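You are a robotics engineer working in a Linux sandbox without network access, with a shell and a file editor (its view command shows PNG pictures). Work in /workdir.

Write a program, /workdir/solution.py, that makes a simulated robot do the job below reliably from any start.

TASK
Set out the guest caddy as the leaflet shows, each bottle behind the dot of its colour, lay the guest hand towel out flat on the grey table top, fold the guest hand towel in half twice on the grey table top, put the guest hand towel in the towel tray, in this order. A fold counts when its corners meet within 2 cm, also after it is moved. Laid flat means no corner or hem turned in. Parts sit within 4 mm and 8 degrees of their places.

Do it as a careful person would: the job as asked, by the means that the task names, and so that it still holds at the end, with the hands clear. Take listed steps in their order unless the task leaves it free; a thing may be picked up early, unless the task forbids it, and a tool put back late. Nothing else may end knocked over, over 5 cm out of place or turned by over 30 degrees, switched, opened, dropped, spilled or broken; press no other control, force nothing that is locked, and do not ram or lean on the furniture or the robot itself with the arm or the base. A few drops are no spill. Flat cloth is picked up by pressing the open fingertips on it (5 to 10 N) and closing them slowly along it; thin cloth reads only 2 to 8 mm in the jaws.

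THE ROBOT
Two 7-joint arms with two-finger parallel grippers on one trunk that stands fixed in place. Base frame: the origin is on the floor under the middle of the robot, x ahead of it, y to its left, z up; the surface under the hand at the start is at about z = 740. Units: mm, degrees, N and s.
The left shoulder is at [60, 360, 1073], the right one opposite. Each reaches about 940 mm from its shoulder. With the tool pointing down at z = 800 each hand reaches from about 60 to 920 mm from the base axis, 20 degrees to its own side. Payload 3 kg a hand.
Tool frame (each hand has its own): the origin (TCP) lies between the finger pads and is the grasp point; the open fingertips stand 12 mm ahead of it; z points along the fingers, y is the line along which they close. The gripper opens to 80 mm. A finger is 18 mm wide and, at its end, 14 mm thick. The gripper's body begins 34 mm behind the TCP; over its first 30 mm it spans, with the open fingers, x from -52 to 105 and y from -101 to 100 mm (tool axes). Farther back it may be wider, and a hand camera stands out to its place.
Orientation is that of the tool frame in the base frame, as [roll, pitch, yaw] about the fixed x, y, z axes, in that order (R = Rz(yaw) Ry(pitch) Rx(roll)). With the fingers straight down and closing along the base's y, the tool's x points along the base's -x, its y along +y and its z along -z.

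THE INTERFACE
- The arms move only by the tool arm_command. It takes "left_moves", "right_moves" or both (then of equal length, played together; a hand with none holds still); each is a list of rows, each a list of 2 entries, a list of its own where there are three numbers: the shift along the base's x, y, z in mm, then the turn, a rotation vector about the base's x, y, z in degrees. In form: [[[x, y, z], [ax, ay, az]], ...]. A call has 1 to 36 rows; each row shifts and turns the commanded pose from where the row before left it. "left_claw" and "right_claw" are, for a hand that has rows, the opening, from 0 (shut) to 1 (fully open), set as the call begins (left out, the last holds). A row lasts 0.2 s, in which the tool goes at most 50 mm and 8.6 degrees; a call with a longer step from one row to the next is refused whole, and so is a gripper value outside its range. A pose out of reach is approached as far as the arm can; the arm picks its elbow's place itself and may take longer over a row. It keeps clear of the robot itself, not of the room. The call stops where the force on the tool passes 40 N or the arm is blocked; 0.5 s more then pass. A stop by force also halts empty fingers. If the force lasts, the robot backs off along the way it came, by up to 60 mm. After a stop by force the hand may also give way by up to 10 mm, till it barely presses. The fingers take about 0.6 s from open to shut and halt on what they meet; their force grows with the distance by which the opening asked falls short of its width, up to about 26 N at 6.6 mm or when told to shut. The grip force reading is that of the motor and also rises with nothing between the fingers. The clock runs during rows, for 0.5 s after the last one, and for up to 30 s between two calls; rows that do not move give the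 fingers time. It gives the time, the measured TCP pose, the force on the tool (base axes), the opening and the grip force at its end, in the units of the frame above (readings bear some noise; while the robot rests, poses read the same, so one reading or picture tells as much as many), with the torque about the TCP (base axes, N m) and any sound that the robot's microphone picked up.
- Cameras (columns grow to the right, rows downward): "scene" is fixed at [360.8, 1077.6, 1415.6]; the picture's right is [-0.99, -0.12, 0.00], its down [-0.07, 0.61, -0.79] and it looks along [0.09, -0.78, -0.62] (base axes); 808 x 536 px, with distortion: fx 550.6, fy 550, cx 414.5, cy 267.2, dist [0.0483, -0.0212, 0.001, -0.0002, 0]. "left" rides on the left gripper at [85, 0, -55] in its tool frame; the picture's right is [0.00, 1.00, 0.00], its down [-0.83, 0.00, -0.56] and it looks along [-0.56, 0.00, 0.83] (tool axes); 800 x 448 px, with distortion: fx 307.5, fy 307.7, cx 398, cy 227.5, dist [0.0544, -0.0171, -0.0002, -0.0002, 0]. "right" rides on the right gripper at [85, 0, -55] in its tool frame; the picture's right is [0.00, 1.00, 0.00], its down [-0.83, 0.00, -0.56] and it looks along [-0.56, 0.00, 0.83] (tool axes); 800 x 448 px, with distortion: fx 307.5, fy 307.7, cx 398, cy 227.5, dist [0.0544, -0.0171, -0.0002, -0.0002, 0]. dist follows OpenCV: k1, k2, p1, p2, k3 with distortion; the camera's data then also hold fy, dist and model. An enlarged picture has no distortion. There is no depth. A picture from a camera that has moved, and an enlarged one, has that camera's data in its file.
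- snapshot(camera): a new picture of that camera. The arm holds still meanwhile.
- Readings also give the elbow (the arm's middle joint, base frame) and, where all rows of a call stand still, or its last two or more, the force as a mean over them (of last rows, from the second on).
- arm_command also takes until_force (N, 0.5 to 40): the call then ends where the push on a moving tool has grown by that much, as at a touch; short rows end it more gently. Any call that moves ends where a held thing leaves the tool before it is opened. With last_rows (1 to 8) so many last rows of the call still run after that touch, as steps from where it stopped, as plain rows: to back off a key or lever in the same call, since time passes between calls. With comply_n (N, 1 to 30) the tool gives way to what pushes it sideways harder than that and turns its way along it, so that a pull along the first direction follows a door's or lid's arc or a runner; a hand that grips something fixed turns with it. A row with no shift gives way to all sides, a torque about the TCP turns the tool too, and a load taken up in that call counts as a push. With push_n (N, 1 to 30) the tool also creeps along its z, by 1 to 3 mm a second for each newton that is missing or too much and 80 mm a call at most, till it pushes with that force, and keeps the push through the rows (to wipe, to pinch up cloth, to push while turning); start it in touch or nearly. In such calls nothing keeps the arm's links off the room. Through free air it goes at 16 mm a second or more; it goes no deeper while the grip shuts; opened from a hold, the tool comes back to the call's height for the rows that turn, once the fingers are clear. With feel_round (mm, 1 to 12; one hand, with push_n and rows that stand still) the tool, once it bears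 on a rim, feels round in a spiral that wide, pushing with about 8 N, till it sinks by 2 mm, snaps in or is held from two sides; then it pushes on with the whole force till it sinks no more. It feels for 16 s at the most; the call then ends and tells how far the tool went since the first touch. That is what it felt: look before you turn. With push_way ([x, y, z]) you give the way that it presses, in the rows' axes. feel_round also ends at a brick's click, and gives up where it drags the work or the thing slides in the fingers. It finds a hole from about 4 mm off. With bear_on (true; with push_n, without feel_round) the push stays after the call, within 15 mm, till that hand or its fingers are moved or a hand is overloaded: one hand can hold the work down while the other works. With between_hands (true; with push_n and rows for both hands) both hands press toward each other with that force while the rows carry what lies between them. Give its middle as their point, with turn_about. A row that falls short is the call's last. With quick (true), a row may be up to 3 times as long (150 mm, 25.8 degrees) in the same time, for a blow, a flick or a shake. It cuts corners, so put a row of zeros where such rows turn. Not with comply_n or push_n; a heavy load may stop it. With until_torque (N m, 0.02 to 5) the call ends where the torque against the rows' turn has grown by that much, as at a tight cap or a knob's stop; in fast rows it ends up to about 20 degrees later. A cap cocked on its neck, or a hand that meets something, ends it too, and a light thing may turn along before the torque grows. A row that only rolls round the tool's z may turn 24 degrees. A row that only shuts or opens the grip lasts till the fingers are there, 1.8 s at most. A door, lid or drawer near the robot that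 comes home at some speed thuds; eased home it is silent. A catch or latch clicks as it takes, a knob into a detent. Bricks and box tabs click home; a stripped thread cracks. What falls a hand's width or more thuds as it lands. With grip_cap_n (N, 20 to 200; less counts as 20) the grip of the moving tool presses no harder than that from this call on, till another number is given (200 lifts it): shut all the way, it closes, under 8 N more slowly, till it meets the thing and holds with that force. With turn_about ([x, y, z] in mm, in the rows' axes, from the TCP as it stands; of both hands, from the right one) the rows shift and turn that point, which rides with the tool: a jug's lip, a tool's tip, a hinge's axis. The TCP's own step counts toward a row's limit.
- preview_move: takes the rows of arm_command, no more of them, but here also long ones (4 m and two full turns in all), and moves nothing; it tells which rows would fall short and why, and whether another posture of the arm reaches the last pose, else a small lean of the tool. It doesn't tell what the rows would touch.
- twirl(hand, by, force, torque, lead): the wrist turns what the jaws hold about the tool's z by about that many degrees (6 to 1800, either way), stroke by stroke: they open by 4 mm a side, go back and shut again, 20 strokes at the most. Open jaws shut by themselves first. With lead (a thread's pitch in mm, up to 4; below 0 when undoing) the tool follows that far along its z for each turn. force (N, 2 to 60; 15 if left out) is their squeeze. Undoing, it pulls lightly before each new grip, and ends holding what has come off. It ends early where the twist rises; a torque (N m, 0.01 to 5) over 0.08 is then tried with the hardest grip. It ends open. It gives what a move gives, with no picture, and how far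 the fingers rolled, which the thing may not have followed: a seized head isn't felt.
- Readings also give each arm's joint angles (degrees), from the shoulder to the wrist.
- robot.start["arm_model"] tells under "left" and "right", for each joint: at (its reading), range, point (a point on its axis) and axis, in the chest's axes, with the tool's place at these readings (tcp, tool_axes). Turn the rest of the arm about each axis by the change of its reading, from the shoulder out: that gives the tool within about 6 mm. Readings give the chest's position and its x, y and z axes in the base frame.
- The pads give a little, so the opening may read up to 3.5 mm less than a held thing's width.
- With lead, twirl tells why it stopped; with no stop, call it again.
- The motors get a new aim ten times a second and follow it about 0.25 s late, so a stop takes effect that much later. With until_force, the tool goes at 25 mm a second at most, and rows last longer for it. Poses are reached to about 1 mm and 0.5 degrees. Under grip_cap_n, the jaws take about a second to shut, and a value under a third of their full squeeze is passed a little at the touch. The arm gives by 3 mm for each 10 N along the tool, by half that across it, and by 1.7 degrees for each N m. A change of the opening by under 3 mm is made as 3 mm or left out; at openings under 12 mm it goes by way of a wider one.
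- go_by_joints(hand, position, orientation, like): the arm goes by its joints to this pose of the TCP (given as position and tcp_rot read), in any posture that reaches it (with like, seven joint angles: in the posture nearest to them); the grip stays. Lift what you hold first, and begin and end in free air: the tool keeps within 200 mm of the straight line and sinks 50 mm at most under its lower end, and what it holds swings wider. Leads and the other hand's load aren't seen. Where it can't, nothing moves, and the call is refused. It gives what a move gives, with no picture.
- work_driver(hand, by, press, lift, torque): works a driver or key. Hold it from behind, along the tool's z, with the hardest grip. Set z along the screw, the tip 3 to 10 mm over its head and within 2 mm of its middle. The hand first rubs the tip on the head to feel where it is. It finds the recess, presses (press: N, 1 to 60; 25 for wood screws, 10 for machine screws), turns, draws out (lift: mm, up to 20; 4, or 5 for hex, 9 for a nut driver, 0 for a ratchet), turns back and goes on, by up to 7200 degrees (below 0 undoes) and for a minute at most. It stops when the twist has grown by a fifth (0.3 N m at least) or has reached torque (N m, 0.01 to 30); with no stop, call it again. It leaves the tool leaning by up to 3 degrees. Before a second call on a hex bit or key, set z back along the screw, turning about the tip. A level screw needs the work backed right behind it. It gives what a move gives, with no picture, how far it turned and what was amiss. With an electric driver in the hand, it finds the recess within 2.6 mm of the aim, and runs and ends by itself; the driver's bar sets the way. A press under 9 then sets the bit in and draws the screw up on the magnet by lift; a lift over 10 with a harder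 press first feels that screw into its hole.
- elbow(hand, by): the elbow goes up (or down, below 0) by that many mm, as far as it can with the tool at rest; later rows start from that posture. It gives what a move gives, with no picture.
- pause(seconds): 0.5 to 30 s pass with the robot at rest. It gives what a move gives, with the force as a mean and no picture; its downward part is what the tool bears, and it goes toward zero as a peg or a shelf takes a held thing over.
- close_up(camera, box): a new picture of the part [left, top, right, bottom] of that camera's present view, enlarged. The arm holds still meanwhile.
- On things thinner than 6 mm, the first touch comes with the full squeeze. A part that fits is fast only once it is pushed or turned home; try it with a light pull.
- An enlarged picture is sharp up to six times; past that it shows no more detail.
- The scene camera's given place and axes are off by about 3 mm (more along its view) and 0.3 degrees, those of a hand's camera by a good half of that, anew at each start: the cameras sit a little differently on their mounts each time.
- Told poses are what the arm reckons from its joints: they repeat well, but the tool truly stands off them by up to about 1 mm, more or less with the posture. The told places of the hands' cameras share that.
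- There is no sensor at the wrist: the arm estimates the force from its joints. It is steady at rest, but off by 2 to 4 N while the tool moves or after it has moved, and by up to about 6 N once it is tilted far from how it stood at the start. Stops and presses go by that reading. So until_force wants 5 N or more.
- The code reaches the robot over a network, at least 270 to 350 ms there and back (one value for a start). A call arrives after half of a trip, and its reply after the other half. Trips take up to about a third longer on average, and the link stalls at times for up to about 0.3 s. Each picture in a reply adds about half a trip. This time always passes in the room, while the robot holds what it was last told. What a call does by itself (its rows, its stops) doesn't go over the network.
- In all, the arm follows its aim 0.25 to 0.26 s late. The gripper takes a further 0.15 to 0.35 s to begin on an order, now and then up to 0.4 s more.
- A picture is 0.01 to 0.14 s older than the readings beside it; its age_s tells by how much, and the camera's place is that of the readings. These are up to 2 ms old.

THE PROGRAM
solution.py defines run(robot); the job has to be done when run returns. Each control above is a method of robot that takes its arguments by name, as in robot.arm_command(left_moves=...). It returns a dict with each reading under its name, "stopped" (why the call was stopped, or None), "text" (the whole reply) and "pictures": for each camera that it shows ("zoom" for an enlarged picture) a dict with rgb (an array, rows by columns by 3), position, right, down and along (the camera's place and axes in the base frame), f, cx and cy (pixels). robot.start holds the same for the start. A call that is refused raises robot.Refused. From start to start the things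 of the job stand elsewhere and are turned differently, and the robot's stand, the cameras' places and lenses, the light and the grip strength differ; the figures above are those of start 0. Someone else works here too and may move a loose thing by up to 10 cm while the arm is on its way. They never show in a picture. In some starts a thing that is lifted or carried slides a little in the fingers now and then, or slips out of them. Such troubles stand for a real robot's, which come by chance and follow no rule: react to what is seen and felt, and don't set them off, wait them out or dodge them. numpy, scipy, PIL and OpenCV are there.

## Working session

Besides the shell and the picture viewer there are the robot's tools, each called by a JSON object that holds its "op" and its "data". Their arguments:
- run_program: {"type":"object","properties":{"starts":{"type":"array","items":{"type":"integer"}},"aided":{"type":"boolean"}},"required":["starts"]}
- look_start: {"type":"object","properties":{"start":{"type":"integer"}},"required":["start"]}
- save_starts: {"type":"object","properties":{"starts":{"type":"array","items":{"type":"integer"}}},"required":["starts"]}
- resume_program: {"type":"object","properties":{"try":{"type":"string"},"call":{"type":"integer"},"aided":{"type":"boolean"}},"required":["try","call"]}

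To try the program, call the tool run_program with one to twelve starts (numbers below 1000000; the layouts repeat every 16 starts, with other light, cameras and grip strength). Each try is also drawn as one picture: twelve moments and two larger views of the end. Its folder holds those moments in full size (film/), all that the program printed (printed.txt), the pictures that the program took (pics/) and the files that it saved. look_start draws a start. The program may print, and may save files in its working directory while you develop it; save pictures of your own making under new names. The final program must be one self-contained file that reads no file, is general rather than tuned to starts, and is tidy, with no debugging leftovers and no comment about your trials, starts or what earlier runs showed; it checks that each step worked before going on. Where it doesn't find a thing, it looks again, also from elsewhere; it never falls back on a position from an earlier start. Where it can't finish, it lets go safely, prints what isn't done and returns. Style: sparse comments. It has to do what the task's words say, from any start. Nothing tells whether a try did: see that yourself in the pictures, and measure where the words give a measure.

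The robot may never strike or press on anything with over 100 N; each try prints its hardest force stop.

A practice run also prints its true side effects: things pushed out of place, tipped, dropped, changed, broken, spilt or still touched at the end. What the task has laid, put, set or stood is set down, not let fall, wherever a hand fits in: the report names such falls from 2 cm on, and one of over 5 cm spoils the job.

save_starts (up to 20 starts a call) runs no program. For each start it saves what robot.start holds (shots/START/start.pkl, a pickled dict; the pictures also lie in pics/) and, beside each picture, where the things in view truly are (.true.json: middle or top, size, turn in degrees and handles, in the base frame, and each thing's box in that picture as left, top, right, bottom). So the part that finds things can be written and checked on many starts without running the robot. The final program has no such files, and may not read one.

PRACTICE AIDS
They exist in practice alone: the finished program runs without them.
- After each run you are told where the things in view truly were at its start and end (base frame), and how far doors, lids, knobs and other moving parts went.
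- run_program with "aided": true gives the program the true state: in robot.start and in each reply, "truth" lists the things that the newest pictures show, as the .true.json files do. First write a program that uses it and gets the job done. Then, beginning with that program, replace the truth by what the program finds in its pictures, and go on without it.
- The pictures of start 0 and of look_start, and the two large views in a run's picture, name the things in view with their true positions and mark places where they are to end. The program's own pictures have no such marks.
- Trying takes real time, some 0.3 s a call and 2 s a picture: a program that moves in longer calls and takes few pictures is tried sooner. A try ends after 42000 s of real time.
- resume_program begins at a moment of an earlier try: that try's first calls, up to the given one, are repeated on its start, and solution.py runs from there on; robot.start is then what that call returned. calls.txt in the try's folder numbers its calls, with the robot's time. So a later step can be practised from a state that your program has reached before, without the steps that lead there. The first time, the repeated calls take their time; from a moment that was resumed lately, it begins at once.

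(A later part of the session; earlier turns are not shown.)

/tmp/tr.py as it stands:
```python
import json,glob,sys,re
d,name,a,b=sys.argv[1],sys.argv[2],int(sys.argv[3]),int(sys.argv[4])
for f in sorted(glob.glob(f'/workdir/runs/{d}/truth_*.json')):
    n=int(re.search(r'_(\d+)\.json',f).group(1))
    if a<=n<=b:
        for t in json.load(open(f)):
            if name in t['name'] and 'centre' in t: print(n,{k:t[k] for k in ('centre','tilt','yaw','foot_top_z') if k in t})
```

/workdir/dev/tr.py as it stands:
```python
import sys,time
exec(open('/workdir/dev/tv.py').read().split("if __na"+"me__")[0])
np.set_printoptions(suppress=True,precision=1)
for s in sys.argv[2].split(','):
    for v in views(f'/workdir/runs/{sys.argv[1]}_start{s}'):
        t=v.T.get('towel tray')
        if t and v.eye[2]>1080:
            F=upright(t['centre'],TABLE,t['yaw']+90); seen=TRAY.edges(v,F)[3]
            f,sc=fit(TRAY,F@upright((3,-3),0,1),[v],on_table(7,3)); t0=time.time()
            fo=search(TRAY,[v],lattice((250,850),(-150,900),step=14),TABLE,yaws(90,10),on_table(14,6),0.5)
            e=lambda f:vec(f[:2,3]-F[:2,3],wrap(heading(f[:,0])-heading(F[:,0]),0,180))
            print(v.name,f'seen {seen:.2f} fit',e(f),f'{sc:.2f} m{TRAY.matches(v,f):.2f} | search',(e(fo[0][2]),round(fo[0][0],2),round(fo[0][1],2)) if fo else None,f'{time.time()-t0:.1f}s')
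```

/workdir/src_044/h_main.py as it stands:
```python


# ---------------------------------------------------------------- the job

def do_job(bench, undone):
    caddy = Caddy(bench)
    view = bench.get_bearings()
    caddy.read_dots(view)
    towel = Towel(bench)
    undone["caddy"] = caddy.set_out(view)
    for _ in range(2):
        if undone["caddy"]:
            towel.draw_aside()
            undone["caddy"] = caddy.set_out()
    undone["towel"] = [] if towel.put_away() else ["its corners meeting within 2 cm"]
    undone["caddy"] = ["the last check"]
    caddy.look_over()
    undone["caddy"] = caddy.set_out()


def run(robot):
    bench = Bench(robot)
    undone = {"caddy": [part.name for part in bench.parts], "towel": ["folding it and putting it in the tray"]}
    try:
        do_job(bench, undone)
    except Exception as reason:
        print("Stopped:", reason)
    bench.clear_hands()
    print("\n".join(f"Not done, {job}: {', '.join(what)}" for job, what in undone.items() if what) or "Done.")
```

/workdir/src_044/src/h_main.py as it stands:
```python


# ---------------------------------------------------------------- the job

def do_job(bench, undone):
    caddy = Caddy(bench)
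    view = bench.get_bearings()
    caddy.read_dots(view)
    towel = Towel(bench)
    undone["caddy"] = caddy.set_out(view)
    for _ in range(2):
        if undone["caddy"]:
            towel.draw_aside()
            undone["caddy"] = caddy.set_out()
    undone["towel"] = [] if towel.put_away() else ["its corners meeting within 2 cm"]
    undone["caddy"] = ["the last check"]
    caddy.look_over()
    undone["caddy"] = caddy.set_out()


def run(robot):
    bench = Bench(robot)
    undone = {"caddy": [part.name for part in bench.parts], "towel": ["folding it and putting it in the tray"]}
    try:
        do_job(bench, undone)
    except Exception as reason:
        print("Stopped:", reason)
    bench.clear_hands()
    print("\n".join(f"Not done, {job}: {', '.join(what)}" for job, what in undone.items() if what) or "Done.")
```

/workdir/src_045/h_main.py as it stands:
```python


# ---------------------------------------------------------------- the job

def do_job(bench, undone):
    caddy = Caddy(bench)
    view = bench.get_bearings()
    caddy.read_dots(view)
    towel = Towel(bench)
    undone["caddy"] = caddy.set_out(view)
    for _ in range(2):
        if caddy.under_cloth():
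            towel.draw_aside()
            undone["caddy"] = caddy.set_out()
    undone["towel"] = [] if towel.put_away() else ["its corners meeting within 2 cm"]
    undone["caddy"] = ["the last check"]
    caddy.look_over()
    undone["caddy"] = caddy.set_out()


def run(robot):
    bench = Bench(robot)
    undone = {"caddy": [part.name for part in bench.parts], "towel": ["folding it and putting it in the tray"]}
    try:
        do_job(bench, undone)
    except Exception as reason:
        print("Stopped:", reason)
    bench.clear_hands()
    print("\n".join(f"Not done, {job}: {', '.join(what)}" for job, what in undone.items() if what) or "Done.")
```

```bash
cd /workdir; cat src/g_towel.py
```

```text
# ---------------------------------------------------------------- holding cloth

# The inner finger pins the cloth so deep from its edge. The outer one pushes the edge up against it, and by its height
# over the table takes that many of the layers. What ends up in the jaws falls flat again when they open.
Pinch = namedtuple("Pinch", "layers taken depth gap inner outer from_side in_jaws")
SINGLE = Pinch(1, 1, 34, 41, 3.6, 1.0, 18, 35)
DOUBLE = Pinch(2, 2, 56, 62, 7.2, 0.3, 15, 49)
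PACKET = Pinch(4, 4, 66, 73, 14.4, -0.5, 0, 49)
TOP_LAYER = Pinch(2, 1, 48, 55, 9.0, 9.7, 28, 40)
TOP_CORNER = Pinch(4, 1, 44, 50, 18.4, 19.6, 20, 40)
TOP_HALF = Pinch(4, 2, 60, 67, 18.0, 14.5, 55, 49)
ARM_GIVE = 1.8
AHEAD = vec(1, 0)


def together(*steps):
    return {hand: [step[hand] for step in steps] for hand in steps[0]}


def raised(poses, z):
    return {hand: moved(pose, z=z) for hand, pose in poses.items()}


def tips_of(pose):
    return carry(frame_of(pose), (0, 0, FINGERTIP))


def wrist_gap(poses):
    wrists, tips = (np.subtract(*[carry(frame_of(pose), (0, 0, z)) for pose in poses.values()]) for z in (-207, 0))
    return min(norm(wrists) - 30 * abs(tips[0]) / norm(tips), norm(tips) + 110)


def elbow_room(poses):
    """0 where two hands have room beside each other, infinite where they would meet."""
    gap = wrist_gap(poses) if len(poses) > 1 else math.inf
    return max(0, 256 - gap) if gap > 205 else math.inf


def eased(poses, line=None):
    """The same fingertips, with the hands leaning as far as their reach needs: along the line, if one is given."""
    choices = []
    for hand, pose in poses.items():
        tips, best = tips_of(pose), []
        sideways = left_of(way(pose[3]))
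        for toward in (sideways, way(azimuth(hand, tips))) if line is None else (line,):
            options = [(angle, tips_at(tips[:2], tips[2], pose[3], pose[4:] + angle * toward)) for angle in range(-68, 69, 4)]
            best.append(min(((min(strain(hand, p), 100 + abs(stretch(hand, p) - 450)) + 0.35 * abs(angle)
                              + 20 * max(0, TABLE + 12 - p[2] - (PALM @ axes(p)[2]).min()), p)
                             for angle, p in options), key=cost_of))
        choices.append(best)
    options = [(sum(cost for cost, _ in choice), dict(zip(poses, (pose for _, pose in choice))))
               for choice in itertools.product(*choices)]
    return min(options, key=lambda option: option[0] + min(elbow_room(option[1]), 200))[1]


def deeper(pinch, misses):
    more = min(4 * misses, 8, 80 - pinch.gap)
    return pinch._replace(depth=pinch.depth + more, gap=pinch.gap + more, in_jaws=pinch.in_jaws + 0.7 * more)


def facing(corners):
    """For each hand, the way along the hem toward the other."""
    return {hand: unit(corners[OTHER[hand]] - corners[hand]) for hand in corners}


def across(corners, toward):
    normal = left_of(facing(corners)["left"])
    return normal * np.sign(normal @ toward)


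def midway(corners):
    return np.mean(list(corners.values()), 0)


def on_hem(hand, spot, along, inward, z, pitch=0.0, roll=0.0):
    """Fingers astride a line along the hem, with the camera outward."""
    return tips_at(spot, z, easy_yaw(hand, spot, heading(along)), pitch * along + roll * inward)


def slope_of(pinch):
    return (pinch.inner - pinch.outer) / (pinch.gap + 14)


def pinching(hand, corner, along, inward, pinch, pitch):
    spot = corner + pinch.from_side * along + (pinch.depth - pinch.gap / 2) * inward
    z = TABLE + 0.3 + pinch.inner - slope_of(pinch) * pinch.gap / 2 + 0.157 * abs(pitch)
    return on_hem(hand, spot, along, inward, z, pitch, math.degrees(slope_of(pinch)))


def inward_of(pose, pinch):
    closing = left_of(way(pose[3]))
    return closing * np.sign(closing @ pose[4:] * slope_of(pinch))


def respaced(corners, span):
    """Corners so far apart; of two that lie one behind the other, the far one stays."""
    along, excess = facing(corners), norm(np.subtract(*corners.values())) - span
    return {hand: corner + along[hand] * excess * (1 + along[hand][0]) / 2 for hand, corner in corners.items()}


def abreast(hands, half, middle, z, onward=AHEAD):
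    """Poses that hold a hem so high, square to the way onward."""
    return eased({hand: tips_at(middle + half * SIDE[hand] * left_of(onward), TABLE + z, heading(onward) - 90 * SIDE[hand])
                  for hand in hands})


def swing(start, goal):
    """Steps from one hold to another in which the hands turn round their middle, and rise early."""
    ends = [{hand: tips_of(pose) for hand, pose in poses.items()} for poses in (start, goal)]
    steps = []
    for share in (0.25, 0.5, 0.75):
        step, middle = {}, np.average([midway(end) for end in ends], 0, (1 - share, share))
        for hand in start:
            first, last = (end[hand][:2] - midway(end)[:2] for end in ends)
            angle = heading(last) + (1 - share) * wrap(heading(first) - heading(last))
            xy = middle[:2] + np.interp(share, (0, 1), (norm(first), norm(last))) * way(angle)
            z = np.interp(math.sqrt(share), (0, 1), [end[hand][2] for end in ends])
            step[hand] = tips_at(xy, z, np.interp(share, (0, 1), (start[hand][3], goal[hand][3])))
        steps.append(eased(step))
    return steps + [goal]


def trailing(hands, half, origin, onward, length, spare=0):
    """Steps from where the towel hangs free to where its held hem lies at the origin, and the rest onward from it.
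    The free end must be moving when it lands, or it rolls under. A spare length piles up under the hands."""
    path = np.array([(length + 44, length + 7), (0.9 * length, 0.85 * length), (0.47 * length, 0.44 * length),
                     (65, 48), (SINGLE.in_jaws, 10)])
    if spare:
        path = np.maximum(path - (spare, 0), (75, 45))
    steps = []
    for far, z in path:
        for less in range(0, 120, 8):
            poses = abreast(hands, half, origin + (far - less) * onward, z, onward)
            if all(stretch(hand, pose) < 704 for hand, pose in poses.items()):
                break
        steps.append(poses)
    return steps[:1] * 5 + steps


def clear_of(blocks, poses):
    """The same poses, raised as far as the hands need."""
    return next((higher for higher in (raised(poses, z) for z in range(0, 160, 12))
                 if all(crowding(pose, 30, blocks) < math.inf for pose in higher.values())), raised(poses, 160))


def pinch_room(pose, pinch, blocks, room=12.0):
    """The crowding of a pinch, which must not get a wall between its fingers."""
    return max(crowding(moved(pose, z=3), gap, blocks, room=room) for gap in (pinch.gap, pinch.gap - 22))


def level_quad(near, depth):
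    return near + np.array([(depth, -0.5), (depth, 0.5), (0, 0.5), (0, -0.5)]) * (1, WIDTH)


# ---------------------------------------------------------------- the towel

Stroke = namedtuple("Stroke", "cost starts targets pitches picks drops")
FOLDED_LENGTH, FOLDED_WIDTH = 207.0, 153.0
SHAPES = ((LENGTH, WIDTH, 16), (FOLDED_LENGTH, WIDTH, 24), (FOLDED_LENGTH, FOLDED_WIDTH, 36))
TRAY_FLOOR, TRAY_ROOM = TABLE + 6, vec(138, 103)
# In the second fold the upper layer takes the shorter way round, so the first one sets it a little aside.
SET_ASIDE = 11.0
MEET, PATIENCE = 20.0, 3200.0


class Towel:
    def __init__(self, bench):
        self.bench, self.arms, self.eyes = bench, bench.arms, bench.eyes
        self.note(bench.caddy[:2, 3] + (-70, 380))
        self.near = self.far = self.sideways = None
        self.misses = self.slides = self.relays = self.muddles = self.idle = self.crosswise = 0
        self.hint, self.shunned = ([], 0), []
        self.least_area, self.set_aside, self.apart = 0.977, 0.0, {}

    def note(self, where, layers=1, hem_end=0.0):
        """Notes how the towel has been left."""
        self.where, self.layers, self.hem_end = where, layers, hem_end
        self.upper_hem, self.tries, self.lift = None, 0, 0.0

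    # ---- seeing

    def look(self, layers=1):
        """The whole outline, from above."""
        best = None
        for distance, shift in ((560, 0), (560, 0), (620, 0), (620, 250), (620, -250)):
            view = self.bench.look_at(self.where + (-15, shift), distance - 50 * layers)
            self.bench.spot_tray([view])
            outline = Outline(view, layers)
            if outline.area:
                best, self.where = outline, outline.middle
                if outline.seen.mean() > (0.995 if distance < 600 else 0.9):
                    break
        if best is None:
            raise GiveUp("the towel isn't found")
        return best

    def sight(self, corners, outward, layers, within):
        """Each hand's camera finds its corner anew; None if one doesn't."""
        along, found = facing(corners), {}
        for hand, corner in corners.items():
            outline = Outline(self.eyes.look(hand), layers)
            found[hand] = outline.square_corner(corner, heading(outward - along[hand]), within)
        return None if any(corner is None for corner in found.values()) else found

    # ---- planning

    def stroke(self, starts, targets, pinch, blocks):
        """The best lean of each hand along the hem for taking these corners to those."""
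        onward, rated = unit(midway(targets) - midway(starts)), {}
        for hand in HANDS:
            along, ahead, rated[hand] = facing(starts)[hand], facing(targets)[hand], []
            for pitch in range(-30, 31, 6):
                poses = [pinching(hand, starts[hand], along, across(starts, onward), pinch, pitch),
                         on_hem(hand, targets[hand] + pinch.from_side * ahead - pinch.in_jaws * onward, ahead, onward,
                                TABLE + 6 + 12 * pinch.taken, pitch)]
                cost = sum(strain(hand, pose) for pose in poses) + 0.3 * abs(pitch) + 0.4 * max(0, 24 * along[0] - pitch) * (along[0] > 0.7)
                if cost < math.inf:
                    rated[hand].append((cost + sum(crowding(moved(pose, z=2), pinch.gap, blocks) for pose in poses), pitch, *poses))
        options = [Stroke(math.inf, starts, targets, None, None, None)]
        for pair in itertools.product(*rated.values()):
            costs, pitches, picks, drops = (dict(zip(HANDS, values)) for values in zip(*pair))
            options.append(Stroke(sum(costs.values()) + elbow_room(picks), starts, targets, pitches, picks, drops))
        return min(options, key=cost_of)

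    def first_strokes(self, quad, far, blocks):
        targets = {hand: far + (0, WIDTH / 2 * SIDE[hand]) for hand in HANDS}
        return [self.stroke({"left": quad[2], "right": quad[3]}, targets, SINGLE, blocks)]

    def second_strokes(self, quad, sideways, blocks):
        order = (0, 1) if sideways > 0 else (1, 0)
        return sorted((self.stroke(*({far: quad[a], OTHER[far]: quad[3 - a]} for a in order), DOUBLE, blocks)
                       for far in HANDS), key=cost_of)

    def choose_site(self):
        """Where the near hem is to lie when the towel is spread, where the far one when it is folded,
        and toward which side the second fold goes."""
        blocks, edge, rated = self.bench.blocks(), self.bench.edge, []
        area = lattice((0, LENGTH), (-WIDTH / 2, WIDTH / 2), step=12)
        area = area[np.abs((area - (LENGTH / 2, 0)) / (LENGTH, WIDTH)).max(1) > 0.49]
        for near in lattice((edge - 12, edge + 132), self.bench.caddy[1, 3] + (270, 550), step=8):
            clear = np.array([block.beside(area + near).min() for block in blocks])
            folded = min(norm(near + (9, 135 * SIDE[hand]) - SHOULDER[hand][:2]) for hand in HANDS)
            far = max(norm(near + (LENGTH, 135 * SIDE[hand]) - SHOULDER[hand][:2]) for hand in HANDS)
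            rated.append((np.sum((40 - clear).clip(0) ** 2 / 16 + 2 * (10 - clear).clip(0) ** 2)
                          + max(0, edge + 34 - near[0]) ** 2 / 8 + max(0, 325 - folded) ** 2 / 25 + max(0, far - 790) ** 2 / 400
                          + sum(4 * max(0, 24 - norm(near - old)) for old in self.shunned), near))
        for _, self.near in sorted(rated, key=cost_of)[:40]:
            if self.first_strokes(level_quad(self.near, LENGTH), self.near + (280, 0), blocks)[0].cost < math.inf:
                break
        rated = []
        for shift in lattice((200, 320), (-40, 40), step=40):
            far = self.near + shift
            clear = min(block.beside(area * (0.6, 1) + far - (FOLDED_LENGTH + 20, 0)).min() for block in blocks)
            cost = (self.first_strokes(level_quad(self.near, LENGTH), far, blocks)[0].cost + max(0, 45 - clear) ** 2 / 12
                    + 0.3 * abs(shift[1]) + 0.03 * abs(far[0] - 580))
            half = level_quad(far - (FOLDED_LENGTH, 0), FOLDED_LENGTH)
            rated += [(cost + stroke.cost - 4 * sideways, far, sideways, stroke)
                      for sideways in (1, -1) for stroke in self.second_strokes(half, sideways, blocks)]
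        rated.sort(key=cost_of)
        _, self.far, self.sideways, _ = next((option for option in rated if option[0] < math.inf
                                              and self.approach(option[3].picks, option[3].drops)), rated[0])
        self.shunned.append(self.near)

    def grips(self, hand, corner, sense, pinch, blocks):
        """(cost, pose) for the ways to pinch the hem that leaves a corner anticlockwise (1) or clockwise (-1)."""
        hem, found = heading(corner.inward) - sense * corner.angle / 2, []
        side = pinch.from_side + np.clip(pinch.depth / math.tan(math.radians(min(corner.angle, 90))), 0, 16)
        for skew, pitch in itertools.product((0, -14, 16, -26, 32), range(-36, 37, 6)):
            if pitch == -36 and found and min(map(cost_of, found)) < 15 + abs(skew):
                break
            along = way(hem - sense * skew)
            at = corner.at + (side - 0.5 * skew) * way(hem) - pinch.from_side * along
            pose = pinching(hand, at, along, sense * left_of(along), pinch, pitch)
            cost = strain(hand, pose) + 0.3 * abs(pitch) + abs(skew) if tips_of(pose)[0] > self.bench.edge + 8 else math.inf
            if cost < math.inf and (crowded := crowding(moved(pose, z=2), pinch.gap, blocks)) < 15:
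                found.append((cost + crowded, pose))
        return found

    def hem_grips(self, first, second, pinch):
        """Poses of both hands for pinching the ends of a hem, the best first, then some with more room between them."""
        blocks, found = self.bench.blocks(), []
        for hand in HANDS:
            turning = wrap(heading((first.at - second.at) * SIDE[hand]) - 90)
            if abs(turning) > 135:
                continue
            untwisted = ([grip for grip in self.grips(h, *end, pinch, blocks) if abs(grip[1][3] + 90 * SIDE[h] - turning) < 120]
                         for h, end in ((hand, (first, 1)), (OTHER[hand], (second, -1))))
            options = [(a + b + elbow_room({hand: p, OTHER[hand]: q}) + abs(turning) / 4, {hand: p, OTHER[hand]: q})
                       for (a, p), (b, q) in itertools.product(*untwisted)]
< truncated lines 292-568 >
...ops)), None)
        span = stroke and self.take_hem(stroke, pinch)
        self.idle = 0 if span else self.idle + 1
        if not span:
            return None
        targets = stroke.targets
        onward = across(targets, midway(targets) - midway(stroke.starts))
        flap, low = length / 2 - pinch.in_jaws, TABLE + 6 + 12 * pinch.taken

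        def over(back, z, roll=0):
            corners, along = aim(targets, span), facing(targets)
            poses = {hand: on_hem(hand, corners[hand] + pinch.from_side * along[hand] - back * onward, along[hand],
                                  onward, z + roll / 4, stroke.pitches[hand], -roll) for hand in HANDS}
            return eased(poses, onward) if z > low + 30 else poses

        def arc(along, up, roll=0):
            return over(length / 2 - along * flap, low + up * flap, roll)

        def can_tip(roll):
            poses = arc(1, 0, roll)
            return (sum(strain(hand, pose) + crowding(pose, 50, self.bench.blocks()) for hand, pose in poses.items()) < 20
                    and self.arms.can_follow(together(poses)))

        peel = [{hand: moved(pose, 15 * onward, 40) for hand, pose in self.held(HANDS).items()}]
        peel += [over(back, TABLE + z) for back, z in ((271, 195), (211, 234), (178, 175))] if pinch.layers == 1 else [
            arc(-0.55, 0.65), arc(-0.05, 0.92)]
        for steps, within in ((peel, 70), (None, 25)):
            if not self.carry(*(steps or (arc(0.4, 0.8), arc(0.64, 0.5), arc(0.82, 0.25)))):
                return self.put_down()
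            targets = self.sight(targets, onward, pinch.layers, within) or targets
            onward = across(targets, onward)
        # A single hem is tipped forward and let out of narrow jaws, or it may fall back on itself.
        tips, gap, shift = ((22, 15, 8), 26, 18) if pinch.layers == 1 else ((), pinch.gap + 6, 0)
        roll = next(filter(can_tip, tips), 0)
        if not self.carry(arc(0.95, 0.06, roll), arc(1, 0, roll), arc(1, 0, roll), step=15):
            return self.put_down()
        self.release(HANDS, gap, shift * onward)
        self.note(midway(targets) - length / 4 * onward, 2 * pinch.layers)
        return stroke._replace(targets=targets)

    def gauge(self, hand, target, normals, layers):
        """Along the two normals: how far the top layer's corner, and how far the outermost, lie beyond the target."""
        view = self.eyes.look(hand)
        top = top_corner(view, target, normals, layers)
        outer = Outline(view, layers).square_corner(target, heading(normals.sum(0)), 50)
        return None if top is None or outer is None else (normals @ (top - target), normals @ (outer - target))

    def allowance(self):
        """When patience is at an end, a less neat towel is put away rather than none."""
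        late = self.arms.now["t"] - PATIENCE
        return MEET if late < 0 else 1.3 * MEET if late < 300 else 2 * MEET

    def judge(self, stroke, lead):
        """From the upper hem after the first fold: how far apart corners lie, or will after the second."""
        targets, along, onward = stroke.targets, facing(stroke.targets), across(stroke.targets, AHEAD)
        normals = {hand: np.array([onward, -along[hand]]) for hand in HANDS}
        self.arms.follow(together(eased({hand: on_hem(hand, targets[hand] + (55, -22) @ normals[hand], along[hand], onward,
                                                      TABLE + 135, stroke.pitches[hand]) for hand in HANDS})), gap=80)
        seen = {hand: self.gauge(hand, targets[hand], normals[hand], 2) for hand in HANDS}
        if not all(seen.values()):
            return math.inf
        self.upper_hem = [targets[hand] + (seen[hand][1][0], seen[hand][0][1] + 6) @ normals[hand] for hand in ("right", "left")]
        staying, turning = (seen[hand][0] + (1.5, 2) for hand in (lead, OTHER[lead]))
        upper = vec(0.2 * staying[0] + 0.75 * turning[0], 21 - 0.4 * staying[1])
        self.set_aside = staying[1]
        return max(norm(staying) + 3, norm(upper), norm(turning) - 2)

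    def first_fold(self, outline):
        lead = "left" if self.sideways > 0 else "right"

        def aim(targets, span):
            along, onward = facing(targets)[OTHER[lead]], across(targets, AHEAD)
            slack = max(1, norm(np.subtract(*targets.values())) - span)
            # A thin grip holds less of the hem.
            ahead = {hand: np.interp(self.arms.gap(hand), (3.1, 4.3), (7, 0)) for hand in HANDS}
            return {hand: targets[hand] + (SET_ASIDE + sense * slack / 2) * along + (ahead[hand] - short) * onward
                    for hand, sense, short in ((lead, -1, 8), (OTHER[lead], 1, 19))}

        stroke = self.turn_over(self.first_strokes(outline.quad(), self.far, self.bench.blocks()), SINGLE, LENGTH, aim)
        return 1 if stroke and self.judge(stroke, lead) < self.allowance() else 0

    def second_fold(self, outline):
        def aim(targets, span):
            # Carrying the packet will shift its upper half toward the hem end.
            return {hand: corner - (4, (self.set_aside - 7) * self.sideways) for hand, corner in respaced(targets, span - 2).items()}

        stroke = self.turn_over(self.second_strokes(outline.quad(), self.sideways, self.bench.blocks()), DOUBLE, WIDTH, aim)
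        if not stroke:
            return 1
        lowest = max(stroke.targets.values(), key=lambda corner: corner[0]) - (0, self.set_aside * self.sideways)
        self.apart["table"] = self.square_up(self.look(4), self.allowance() - 2, lowest)
        return 2 if self.apart["table"] < self.allowance() else 0

    # ---- the packet

    def in_tray(self, points):
        local = carry(np.linalg.inv(self.bench.tray), at_height(points, TABLE))[..., :2]
        return bool((np.abs(local) < TRAY_ROOM + 4).all())

    def floor(self, xy):
        return TRAY_FLOOR if self.in_tray(xy) else TABLE

    def ways_to_move(self, outline, middle, directions):
        """(cost, way, pinch, steps): the hem end is pinched, lifted till the packet hangs, and trailed down."""
        quad, blocks = outline.quad(self.hem_end), self.bench.blocks(hollow=True)
        along, under = unit(quad[1] - quad[0]), self.floor(outline.middle) - TABLE
        inward, hanging, end = left_of(along), FOLDED_LENGTH - PACKET.in_jaws, FOLDED_LENGTH / 2 - PACKET.in_jaws - 8
        aside = self.sideways * (norm(quad[1] - quad[0]) / 2 - 55)
        spot = quad[:2].mean(0) + aside * along
        for hand, sense, onward in itertools.product(HANDS, (1, -1), directions):
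            picks = [moved(pinching(hand, spot, sense * along, inward, PACKET, pitch), z=under) for pitch in range(-18, 19, 6)]
            cost, pick = min(((strain(hand, pose) + abs(pose[4:] @ along) + pinch_room(pose, PACKET, blocks), pose)
                              for pose in picks), key=cost_of)
            yaw = easy_yaw(hand, middle, pick[3] + heading(onward) - heading(-inward) + 4 * self.sideways)
            steps = [eased({hand: moved(pick, (back * hanging + 25) * inward, up * hanging + 35)})
                     for back, up in ((0.03, 0), (0.2, 0.5), (0.4, 1.2))]
            steps += [eased({hand: tips_at(middle + (aside - 14 * self.sideways) * left_of(onward) + (end - back * hanging) * onward,
                                           TRAY_FLOOR + 28 + up * hanging, yaw)}, onward)
                      for back, up in ((1.05, 1.25), (1.03, 0.88), (0.82, 0.65), (0.42, 0.3), (0.18, 0.08), (0, 0))]
            cost += sum(strain(hand, step[hand]) + 0.2 * norm(step[hand][4:]) for step in steps[3:]) / 3 + 0.05 * abs(yaw - pick[3])
            yield cost + norm(steps[-1][hand][4:]), onward, {hand: pick}, steps

    def transfer(self, outline, middle, directions):
        """Moves the packet, to lie there with its hem end toward one of the directions."""
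        ways = sorted(self.ways_to_move(outline, middle, directions), key=cost_of)
        onward, poses, steps = next((w[1:] for w in ways if w[0] < math.inf and self.hover(w[2], *w[3])), (None,) * 3)
        taken = poses and self.pinch(poses, PACKET)
        self.idle = 0 if taken else self.idle + 1
        if not taken:
            return False
        if not (self.carry(*steps[:4]) and self.arms.hold(poses, 3) and self.carry(*steps[4:])):
            return self.put_down()
        self.release(poses, 80)
        self.note(middle, 4, heading(onward))
        return True

    def open_corner(self, outline):
        """Where the packet's two open sides meet, and their normals."""
        quad = outline.quad(self.hem_end)
        onward = unit(quad[0] - quad[3] + quad[1] - quad[2])
        return quad[int(self.sideways > 0)], np.array([onward, self.sideways * left_of(onward)])

    def inspect(self, outline):
        """Where the packet's top corner lies, the way from there to the outermost, and the normals."""
        (corner, normals), rated = self.open_corner(outline), []
        for hand, yaw, slant in itertools.product(HANDS, range(0, 360, 30), (0, 12, 24)):
            pose = looking(vec(corner - 5 * normals.sum(0), TABLE + 20), 210, easy_yaw(hand, corner, yaw), slant)
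            rated.append((strain(hand, pose) + slant + 0.1 * abs(wrap(yaw - azimuth(hand, corner))), hand, pose))
        _, hand, pose = min(rated, key=cost_of)
        self.bench.park(OTHER[hand])
        self.arms.travel(hand, pose, self.bench.headroom(), gap=80)
        seen = self.gauge(hand, corner, normals, 4)
        return seen and (corner + seen[0] @ normals, (seen[1] - seen[0]) @ normals, normals)

    def take_corner(self, corner, normals, pinch):
        """Pinches the packet's long open side near this corner. Gives the hand's pose, False for a miss, None if no hand fits."""
        (onward, outward), rated = normals, []
        blocks, under = self.bench.blocks(hollow=True), self.floor(corner) - TABLE
        for hand, sense, pitch in itertools.product(HANDS, (1, -1), range(-24, 25, 8)):
            pose = pinching(hand, corner + (sense - 1) * pinch.from_side * onward, -sense * onward, -outward, pinch, pitch)
            pose = moved(pose, z=under)
            rated.append((strain(hand, pose) + 0.4 * abs(pitch) + pinch_room(pose, pinch, blocks, 5), {hand: pose}))
        poses = next((poses for cost, poses in sorted(rated, key=cost_of)[:5] if cost < math.inf and self.hover(poses)), None)
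        return poses and self.pinch(poses, pinch) and poses

    def square_up(self, outline, wanted, lowest=None):
        """How far apart the four corners lie, if need be after a tug at the top one. The lowest can't be seen."""
        lift, tugs, overhang = 0.0, 0, 0.0
        for tries in range(4):
            seen = outline.is_rectangle(*SHAPES[2], self.hem_end) and self.inspect(outline)
            if not seen:
                return math.inf
            corner, beyond, normals = seen
            if lowest is not None and not tries:
                overhang = norm(corner + beyond - lowest) - 5
            stowed = self.in_tray(corner)
            short, inward = normals @ beyond - (0, 0.5 if stowed else 2)
            apart = max(short, math.hypot(0.75 * short, inward), overhang)
            useful = overhang < wanted and apart < 2 * MEET and (stowed or short > 10 or not tugs and apart >= self.allowance())
            if apart < wanted + 2 * tugs or not useful or tugs == 2 or tries == 3:
                return apart
            poses = self.take_corner(corner, normals, TOP_CORNER._replace(outer=TOP_CORNER.outer + lift))
            single = poses and max(map(self.arms.gap, poses)) < 7.5
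            lift += 0 if single else 2.5 if poses else -2
            if single:
                tugs += 1
                (hand, pose), shift = *self.held(poses).items(), (0.7, 0.8) * (normals @ beyond) @ normals
                self.carry(*[{hand: moved(pose, share * shift, z)} for share, z in ((0, 8), (1, 8), (1, 4))], step=4)
            if poses:
                self.release(poses, TOP_CORNER.gap + 6)
            outline = self.look(4)

    def unfold(self, outline):
        """One round toward undoing the second fold, on the table."""
        (corner, normals), pinch = self.open_corner(outline), TOP_HALF._replace(outer=TOP_HALF.outer + self.lift)
        tries = self.tries = self.tries + 1
        poses = None if self.in_tray(outline.middle) else self.take_corner(corner, normals, pinch)
        if poses is None:
            self.transfer(outline, self.far + (-FOLDED_LENGTH / 2, self.sideways * (WIDTH / 4 - 20 * min(tries, 2))), [AHEAD])
            self.tries = tries
            return
        gap = max(map(self.arms.gap, poses)) if poses else 0
        if not 5.8 < gap < 10.7:
            self.lift += 2 if gap > 9 else -2
            return poses and self.release(poses, pinch.gap)
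        (hand, pose), back, blocks = *self.held(poses).items(), -normals[1], self.bench.blocks()
        self.carry(*[clear_of(blocks, eased({hand: moved(pose, far * back, z)}))
                     for far, z in ((10, 30), (50, 78), (110, 95), (170, 70), (205, 22), (220, 3))])
        self.note(outline.middle + 90 * back, 2, heading(normals[0]))
        room = crowding(moved(self.arms.pose(hand), 45 * back), 40, blocks) < math.inf
        self.release(poses, 40, 45 * room * back)

    def stow(self, outline):
        self.bench.find_tray()
        tray = self.bench.tray[:2]
        if not self.transfer(self.look(4), tray[:, 3], [tray[:, 0], -tray[:, 0]]):
            return 2
        outline = self.look(4)
        if not self.in_tray(outline.points):
            return 2
        self.apart["tray"] = self.square_up(outline, self.allowance() - 4.5)
        return 3 if self.apart["tray"] < self.allowance() else 0

    def is_flat(self, outline):
        """A corner that is turned in takes a little from the area. The limit gives way, as the cameras' scale isn't exact."""
        flat = outline.area > self.least_area
        self.least_area -= 0.005 * (not flat)
        return flat

    def advance(self, folds):
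        """Takes the next step with a towel that should have so many folds; gives how many it has then, 3 once it is stowed."""
        outline = self.look(self.layers)
        if self.idle > 3:
            self.idle = 0
            self.choose_site()
        elif outline.is_rectangle(*SHAPES[folds], self.hem_end * (folds == 2)) and (folds or self.is_flat(outline)):
            self.relays = self.muddles = 0
            return (self.first_fold, self.second_fold, self.stow)[folds](outline)
        self.spread(outline)
        return 0

    def put_away(self):
        """Begins again whenever a fold isn't neat. True if the corners met, on the table and in the tray."""
        self.choose_site()
        folds = 0
        while folds < 3:
            if self.arms.now["t"] > PATIENCE + 500 + 70 * folds:
                raise GiveUp("the towel doesn't come out neatly folded")
            folds = self.advance(folds)
        return max(self.apart.values()) < MEET
```

```bash
cd /workdir; ls runs | tail -30 | tr '\n' ' '; echo; for r in 054 047; do for d in runs/${r}_start*; do f=$(ls -t $d/pics/*.png | head -1); g=$(ls -tr $d/pics/*.png | head -1); echo $d $(stat -c %y $g | cut -c6-19) $(stat -c %y $f | cut -c6-19) $(stat -c %y $d/calls.txt | cut -c6-19) $(ls $d/pics/*.png | wc -l) $(tail -1 $d/calls.txt | cut -c1-40); done; done; cat src/h_main.py
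```

```text
047_start304 047_start305 047_start306 047_start307 047_start309 047_start310 047_start311 047_start312 047_start313 047_start316 047_start317 047_start318 048_start306 049_start306 050_start306 051_start306 052_start306 053_start306 054_start322 054_start323 054_start324 054_start325 054_start326 054_start327 054_start328 054_start330 054_start331 054_start332 054_start333 054_start335 
runs/054_start322 01-01 00:00:00 01-01 00:00:00 01-01 00:00:00 92 529 1189.0 s arm_command
runs/054_start323 01-01 00:00:00 01-01 00:00:00 01-01 00:00:00 106 504 1017.8 s arm_command
runs/054_start324 01-01 00:00:00 01-01 00:00:00 01-01 00:00:00 92 470 941.5 s arm_command
runs/054_start325 01-01 00:00:00 01-01 00:00:00 01-01 00:00:00 123 792 1777.4 s arm_command
runs/054_start326 01-01 00:00:00 01-01 00:00:00 01-01 00:00:00 75 384 778.1 s arm_command
runs/054_start327 01-01 00:00:00 01-01 00:00:00 01-01 00:00:00 92 482 1007.7 s arm_command
runs/054_start328 01-01 00:00:00 01-01 00:00:00 01-01 00:00:00 123 625 1347.0 s arm_command
runs/054_start330 01-01 00:00:00 01-01 00:00:00 01-01 00:00:00 71 355 650.8 s arm_command
runs/054_start331 01-01 00:00:00 01-01 00:00:00 01-01 00:00:00 126 765 1725.3 s go_by_joints
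runs/054_start332 01-01 00:00:00 01-01 00:00:00 01-01 00:00:00 74 358 665.8 s arm_command
runs/054_start333 01-01 00:00:00 01-01 00:00:00 01-01 00:00:00 120 788 1732.0 s arm_command
runs/054_start335 01-01 00:00:00 01-01 00:00:00 01-01 00:00:00 87 437 823.5 s arm_command
runs/047_start304 01-01 00:00:00 01-01 00:00:00 01-01 00:00:00 117 581 1119.3 s go_by_joints
runs/047_start305 01-01 00:00:00 01-01 00:00:00 01-01 00:00:00 73 334 618.6 s arm_command
runs/047_start306 01-01 00:00:00 01-01 00:00:00 01-01 00:00:00 89 467 978.0 s arm_command
runs/047_start307 01-01 00:00:00 01-01 00:00:00 01-01 00:00:00 78 630 1472.3 s arm_command
runs/047_start309 01-01 00:00:00 01-01 00:00:00 01-01 00:00:00 104 643 1490.1 s go_by_joints
runs/047_start310 01-01 00:00:00 01-01 00:00:00 01-01 00:00:00 143 716 1513.2 s arm_command
runs/047_start311 01-01 00:00:00 01-01 00:00:00 01-01 00:00:00 103 561 1209.1 s arm_command
runs/047_start312 01-01 00:00:00 01-01 00:00:00 01-01 00:00:00 66 594 1474.1 s go_by_joints
runs/047_start313 01-01 00:00:00 01-01 00:00:00 01-01 00:00:00 77 398 698.6 s arm_command
runs/047_start316 01-01 00:00:00 01-01 00:00:00 01-01 00:00:00 97 662 1508.7 s go_by_joints
runs/047_start317 01-01 00:00:00 01-01 00:00:00 01-01 00:00:00 103 681 1513.6 s arm_command
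runs/047_start318 01-01 00:00:00 01-01 00:00:00 01-01 00:00:00 93 553 1202.9 s go_by_joints


# ---------------------------------------------------------------- the job

def do_job(bench, undone):
    view = bench.get_bearings()
    caddy, towel = Caddy(bench), Towel(bench)
    caddy.read_dots(view)
    undone["caddy"] = caddy.set_out(view)
    for _ in range(2):
        if caddy.under_cloth():
            towel.draw_aside()
            undone["caddy"] = caddy.set_out()
    undone["towel"] = [] if towel.put_away() else ["its corners meeting within 2 cm"]
    undone["caddy"] = ["the last check"]
    caddy.look_over()
    undone["caddy"] = caddy.set_out()


def run(robot):
    bench = Bench(robot)
    undone = {"caddy": [part.name for part in bench.parts], "towel": ["folding it and putting it in the tray"]}
    try:
        do_job(bench, undone)
    except Exception as reason:
        print("Stopped:", reason)
    bench.clear_hands()
    print("\n".join(f"Not done, {job}: {', '.join(what)}" for job, what in undone.items() if what) or "Done.")
```

```bash
cd /workdir; grep -n "dish" runs/054_start330/printed.txt | cut -c1-260 | head -40; cat src/c_things.py | sed -n 95,203p
```

```text
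1:Not done, caddy: soap dish, soap
              for merit in (2.0 * view.mask("purple") - 1, 1.3 * white - 1)]
    layers = [(BRUSH.bodies[0], 1), (BRUSH_HEAD, 1), (BRUSH.bodies[2], 2)]

    def placed(angles):
        lean = turn(*angles[:2])
        return rigid(lean, about - lean @ about) @ frame @ upright((0, 0), 0, angles[2])

    def misfit(angles):
        brush, canvas = placed(angles), np.zeros(merits[0].shape, np.uint8)
        for body, colour in layers[::1 if (view.eye - brush[:3, 3]) @ brush[:3, 1] > 2 else -1]:
            pixels = 2 * (view.pixels(carry(brush, body)) - low) + 0.5
            cv2.fillConvexPoly(canvas, cv2.convexHull(np.int32(16 * pixels)), colour, shift=4)
        return -merits[0][canvas == 1].sum() - merits[1][canvas == 2].sum(), np.count_nonzero(canvas)

    simplex = np.vstack([np.zeros(3), np.diag([2, 2, 20])])
    best = min((minimize(lambda angles: misfit(angles)[0], np.zeros(3), method="Nelder-Mead",
                         options={"initial_simplex": simplex + (0, 0, yaw), "maxfev": 70}) for yaw in range(0, 360, 45)),
               key=lambda result: result.fun)
    return placed(best.x), -best.fun / (misfit(best.x)[1] + 1)


def lying(yaw):
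    """A thing's z axis along the table toward yaw, with its y axis up."""
    return turn(z=yaw + 90) @ turn(x=90)


def from_above(tips, pitch):
    """A grip with the lowest edge of the fingertips at this point of the thing."""
    rotation = turn(y=pitch) @ DOWNWARD
    return rigid(rotation, vec(tips) + (0, 0, 9 * abs(rotation[2, 0])) - FINGERTIP * rotation[:, 2])


def along_brush(where, tilt, side, low, roll=0):
    """A grip from the side of the bristles, or so far round; a low one leaves room for the table under the brush."""
    rotation = turn(x=tilt - 90) @ turn(z=side) @ DOWNWARD
    reach = FINGERTIP * abs(rotation[1, 2]) + 9 * abs(rotation[1, 0])
    across = 6 * np.sign(roll) * (where > 140)
    return upright((0, 0), 0, roll) @ rigid(rotation, (across, reach - 4.7 if low else 1, where))


def end_on(height, pitch, yaw=0, back=0.0):
    rotation = turn(z=yaw) @ turn(y=pitch) @ DOWNWARD
    return rigid(rotation, vec(0, 0, height) - back * rotation[:, 2])


class Part:
    """A loose part. Grips are (cost, the tool's frame in the part's); turns about z leave it looking the same.
    Rests are the (height, rotations) in which it may be found. It goes to its seat, over a rim that much higher."""

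    def __init__(self, name, shape, size, width, spread, grips, turns, rests, seat=None, rim=26.4):
        self.name, self.shape, self.width, self.spread, self.seat, self.rim = name, shape, width, spread, seat, rim
        self.half, self.radius, self.height = vec(size[:2]), size[2], size[3]
        self.grips, self.turns, self.rests, self.round = grips, turns, rests, len(turns) > 2
        self.frame, self.home, self.strayed, self.dead_ends = None, False, False, []

    def middle(self):
        return carry(self.frame, (0, 0, self.height / 2))

    def bodies(self, frame=None):
        return [carry(self.frame if frame is None else frame, body) for body in self.shape.bodies]

    def outline(self):
        return np.vstack([*self.shape.bodies, lattice((0, 0), (0, 0), (0, self.height))])

    def block(self, frame):
        if stands(frame):
            return Block(frame[:3, 3], frame[2, 3] + self.height, self.half, heading(frame[:, 0]), self.radius)
        middle = carry(frame, (0, 0, self.height / 2))
        return Block(middle, middle[2] + self.radius, (self.height / 2 - self.radius, 0), heading(frame[:, 2]), self.radius)

    def freedoms(self, frame, span):
        if stands(frame):
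            return on_table(span, 0 if self.round else 9)
        return on_table(span, 5) + [pivot(frame[:3, 2], 20)] * (not self.round)

    def leeway(self, frame):
        """The freedoms of a part that may rest on other things."""
        level = np.eye(3)[:2] if stands(frame) else [vec(left_of(unit(frame[:2, 2])), 0)]
        return self.freedoms(frame, 3) + [slide((0, 0, 1), 8)] + [pivot(axis, 12) for axis in level]


def round_part(name, shape, radius, height, grip_height, seat=None):
    grips = [(0.4 * abs(pitch), end_on(grip_height + abs(pitch) / 5, pitch)) for pitch in range(-48, 49, 12)]
    grips += [(30 + rise, end_on(grip_height - 6 + rise, pitch, back=3)) for pitch in (-76, -67, 67, 76) for rise in (0, 20)]
    rests = [(TABLE, [np.eye(3)]), (TABLE + radius, [lying(a) for a in range(0, 360, 10)])]
    return Part(name, shape, (0, 0, radius, height), 2 * radius, 2 * radius + 22, grips, range(0, 360, 15), rests, seat)


def make_parts():
    """In the leaflet's order."""
    flat = [(TABLE, [turn(z=a) for a in range(0, 180, 12)])]
    pitches = (0, -10, 10, -20, 20, -30, 30)
    by_head = [(0.5 * abs(tilt - 15) + 8 * low, along_brush(151, tilt, 90, low, roll))
               for tilt in (0, 5, 10, 15, 20, 25) for low in (False, True) for roll in (0, -90, 90)]
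    by_handle = [(60 + abs(tilt) / 2, along_brush(62, tilt, side, True, roll))
                 for tilt in (0, -15, 15, -30, 30) for side in (90, -90) for roll in (0, -90, 90)]
    by_top = [(0.4 * abs(pitch), end_on(156, pitch, side)) for pitch in (0, -15, 15, -30, 30) for side in (90, -90)]
    brush_rests = [(z, [lying(a) for a in range(0, 360, 5)]) for z in (TABLE + 5.7, 757)]
    return [round_part(colour + " bottle", bottle_shape(colour), 15, 92, 64) for colour in BOTTLE_COLOURS] + [
        round_part("beaker", BEAKER, 26, 85, 70, vec(BEAKER_HOLE, CADDY_FLOOR)),
        Part("toothbrush", BRUSH, (0, 0, 6, 168), 10.5, 30, by_head + by_handle + by_top, [0], brush_rests,
             vec(BRUSH_HOLE, CADDY_FLOOR)),
        Part("soap dish", DISH, (19, 36, 6, 16), 3.6, 20, [(0.8 * abs(p), from_above((0, 40.1, 8), p)) for p in pitches],
             [0, 180], flat, vec(DISH_SEAT, CADDY_FLOOR), 6),
        Part("soap", SOAP, (14, 29, 4, 22), 66, 80,
             [(0.8 * abs(p) + 60 * rise, from_above((0, 0, 10 + 4.5 * rise), p)) for p in pitches for rise in (0, 1)],
             [0, 180], flat, vec(DISH_SEAT, CADDY_FLOOR + 7), 9)]
```

```bash
cd /workdir; cp solution.py /tmp/sol_054.py; printf 'def run(robot):\n    print("t", robot.start["t"])\n' > solution.py; ls runs/054_start330
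```

```text
calls.txt
film
film.png
log.txt
pics
printed.txt
solution.py
truth_004.json
truth_006.json
truth_007.json
truth_010.json
truth_017.json
truth_022.json
truth_031.json
truth_033.json
truth_036.json
truth_045.json
truth_047.json
truth_053.json
truth_055.json
truth_058.json
truth_064.json
truth_066.json
truth_075.json
truth_077.json
truth_080.json
truth_089.json
truth_094.json
truth_100.json
truth_102.json
truth_105.json
truth_115.json
truth_119.json
truth_124.json
truth_132.json
truth_147.json
truth_149.json
truth_152.json
truth_161.json
truth_165.json
truth_172.json
truth_174.json
truth_176.json
truth_194.json
truth_211.json
truth_229.json
truth_233.json
truth_234.json
truth_243.json
truth_244.json
truth_246.json
truth_247.json
truth_253.json
truth_254.json
truth_257.json
truth_262.json
truth_263.json
truth_272.json
truth_273.json
truth_275.json
truth_276.json
truth_283.json
truth_285.json
truth_299.json
truth_301.json
truth_303.json
truth_305.json
truth_307.json
truth_323.json
truth_325.json
truth_339.json
truth_341.json
truth_345.json
truth_347.json
truth_349.json
```

{"op": "resume_program", "data": {"try": "054_start330", "call": 1}}

```text
start 330: the program ran to its end; ended at 5 s after 0 calls; force stops 0; side effects: none; picture: runs/055_start330/film.png
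truly, at the start (base frame, mm): guest shampoo bottle middle [525.0, -312.0, 786.0], turned -56.0 degrees; guest conditioner bottle middle [574.0, -410.0, 786.0], turned -112.0 degrees; guest lotion bottle middle [462.0, -221.0, 786.0], turned 67.0 degrees; guest beaker middle [473.0, -513.0, 783.0], turned -128.0 degrees; guest soap dish middle [558.0, -151.0, 748.0], turned 177.0 degrees; guest soap middle [648.0, -562.0, 751.0], turned -40.0 degrees; guest toothbrush middle [443.0, -365.0, 761.0], turned -14.0 degrees; guest hand towel middle [576.0, -14.0, 762.0], its own corners [[592.0, -81.0, 743.0], [677.0, -26.0, 743.0], [666.0, 76.0, 743.0], [423.0, 66.0, 747.0]], 29% lying open; grey table top top [738.0, 0.0, 740.0], turned -90.0 degrees; towel tray top [710.0, 375.0, 746.0], turned -68.0 degrees; toothbrush rest middle [450.0, -342.0, 749.0], turned -104.0 degrees; guest caddy middle [692.0, -360.0, 757.0], turned -90.0 degrees; towel tray middle [710.0, 375.0, 757.0], turned -68.0 degrees
truly, at the end (base frame, mm): guest shampoo bottle middle [525.0, -312.0, 786.0], turned -56.0 degrees; guest conditioner bottle middle [574.0, -410.0, 786.0], turned -112.0 degrees; guest lotion bottle middle [462.0, -221.0, 786.0], turned 67.0 degrees; guest beaker middle [473.0, -513.0, 783.0], turned -128.0 degrees; guest soap dish middle [558.0, -151.0, 748.0], turned 177.0 degrees; guest soap middle [648.0, -562.0, 751.0], turned -40.0 degrees; guest toothbrush middle [443.0, -365.0, 761.0], turned -14.0 degrees; guest hand towel middle [576.0, -14.0, 762.0], its own corners [[592.0, -81.0, 743.0], [677.0, -26.0, 743.0], [666.0, 76.0, 743.0], [423.0, 66.0, 747.0]], 29% lying open; grey table top top [738.0, 0.0, 740.0], turned -90.0 degrees; towel tray top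 [710.0, 375.0, 746.0], turned -68.0 degrees; toothbrush rest middle [450.0, -342.0, 749.0], turned -104.0 degrees; guest caddy middle [692.0, -360.0, 757.0], turned -90.0 degrees
t 5.0
```

```bash
cd /workdir; cat src/*.py > solution.py; python /tmp/tr.py 054_start330 dish 165 215 | cut -c1-250 | head -70
```

```text
165 {'centre': [654.0, -294.0, 776.0], 'tilt': 1, 'yaw': 90.0, 'foot_top_z': [766.0, 785.0]}
172 {'centre': [654.0, -295.0, 759.0], 'tilt': 7, 'yaw': 90.0, 'foot_top_z': [748.0, 770.0]}
174 {'centre': [654.0, -295.0, 759.0], 'tilt': 7, 'yaw': 90.0, 'foot_top_z': [748.0, 770.0]}
176 {'centre': [654.0, -295.0, 759.0], 'tilt': 7, 'yaw': 90.0, 'foot_top_z': [748.0, 770.0]}
194 {'centre': [654.0, -295.0, 759.0], 'tilt': 7, 'yaw': 90.0, 'foot_top_z': [748.0, 770.0]}
211 {'centre': [654.0, -295.0, 759.0], 'tilt': 7, 'yaw': 90.0, 'foot_top_z': [748.0, 770.0]}
```

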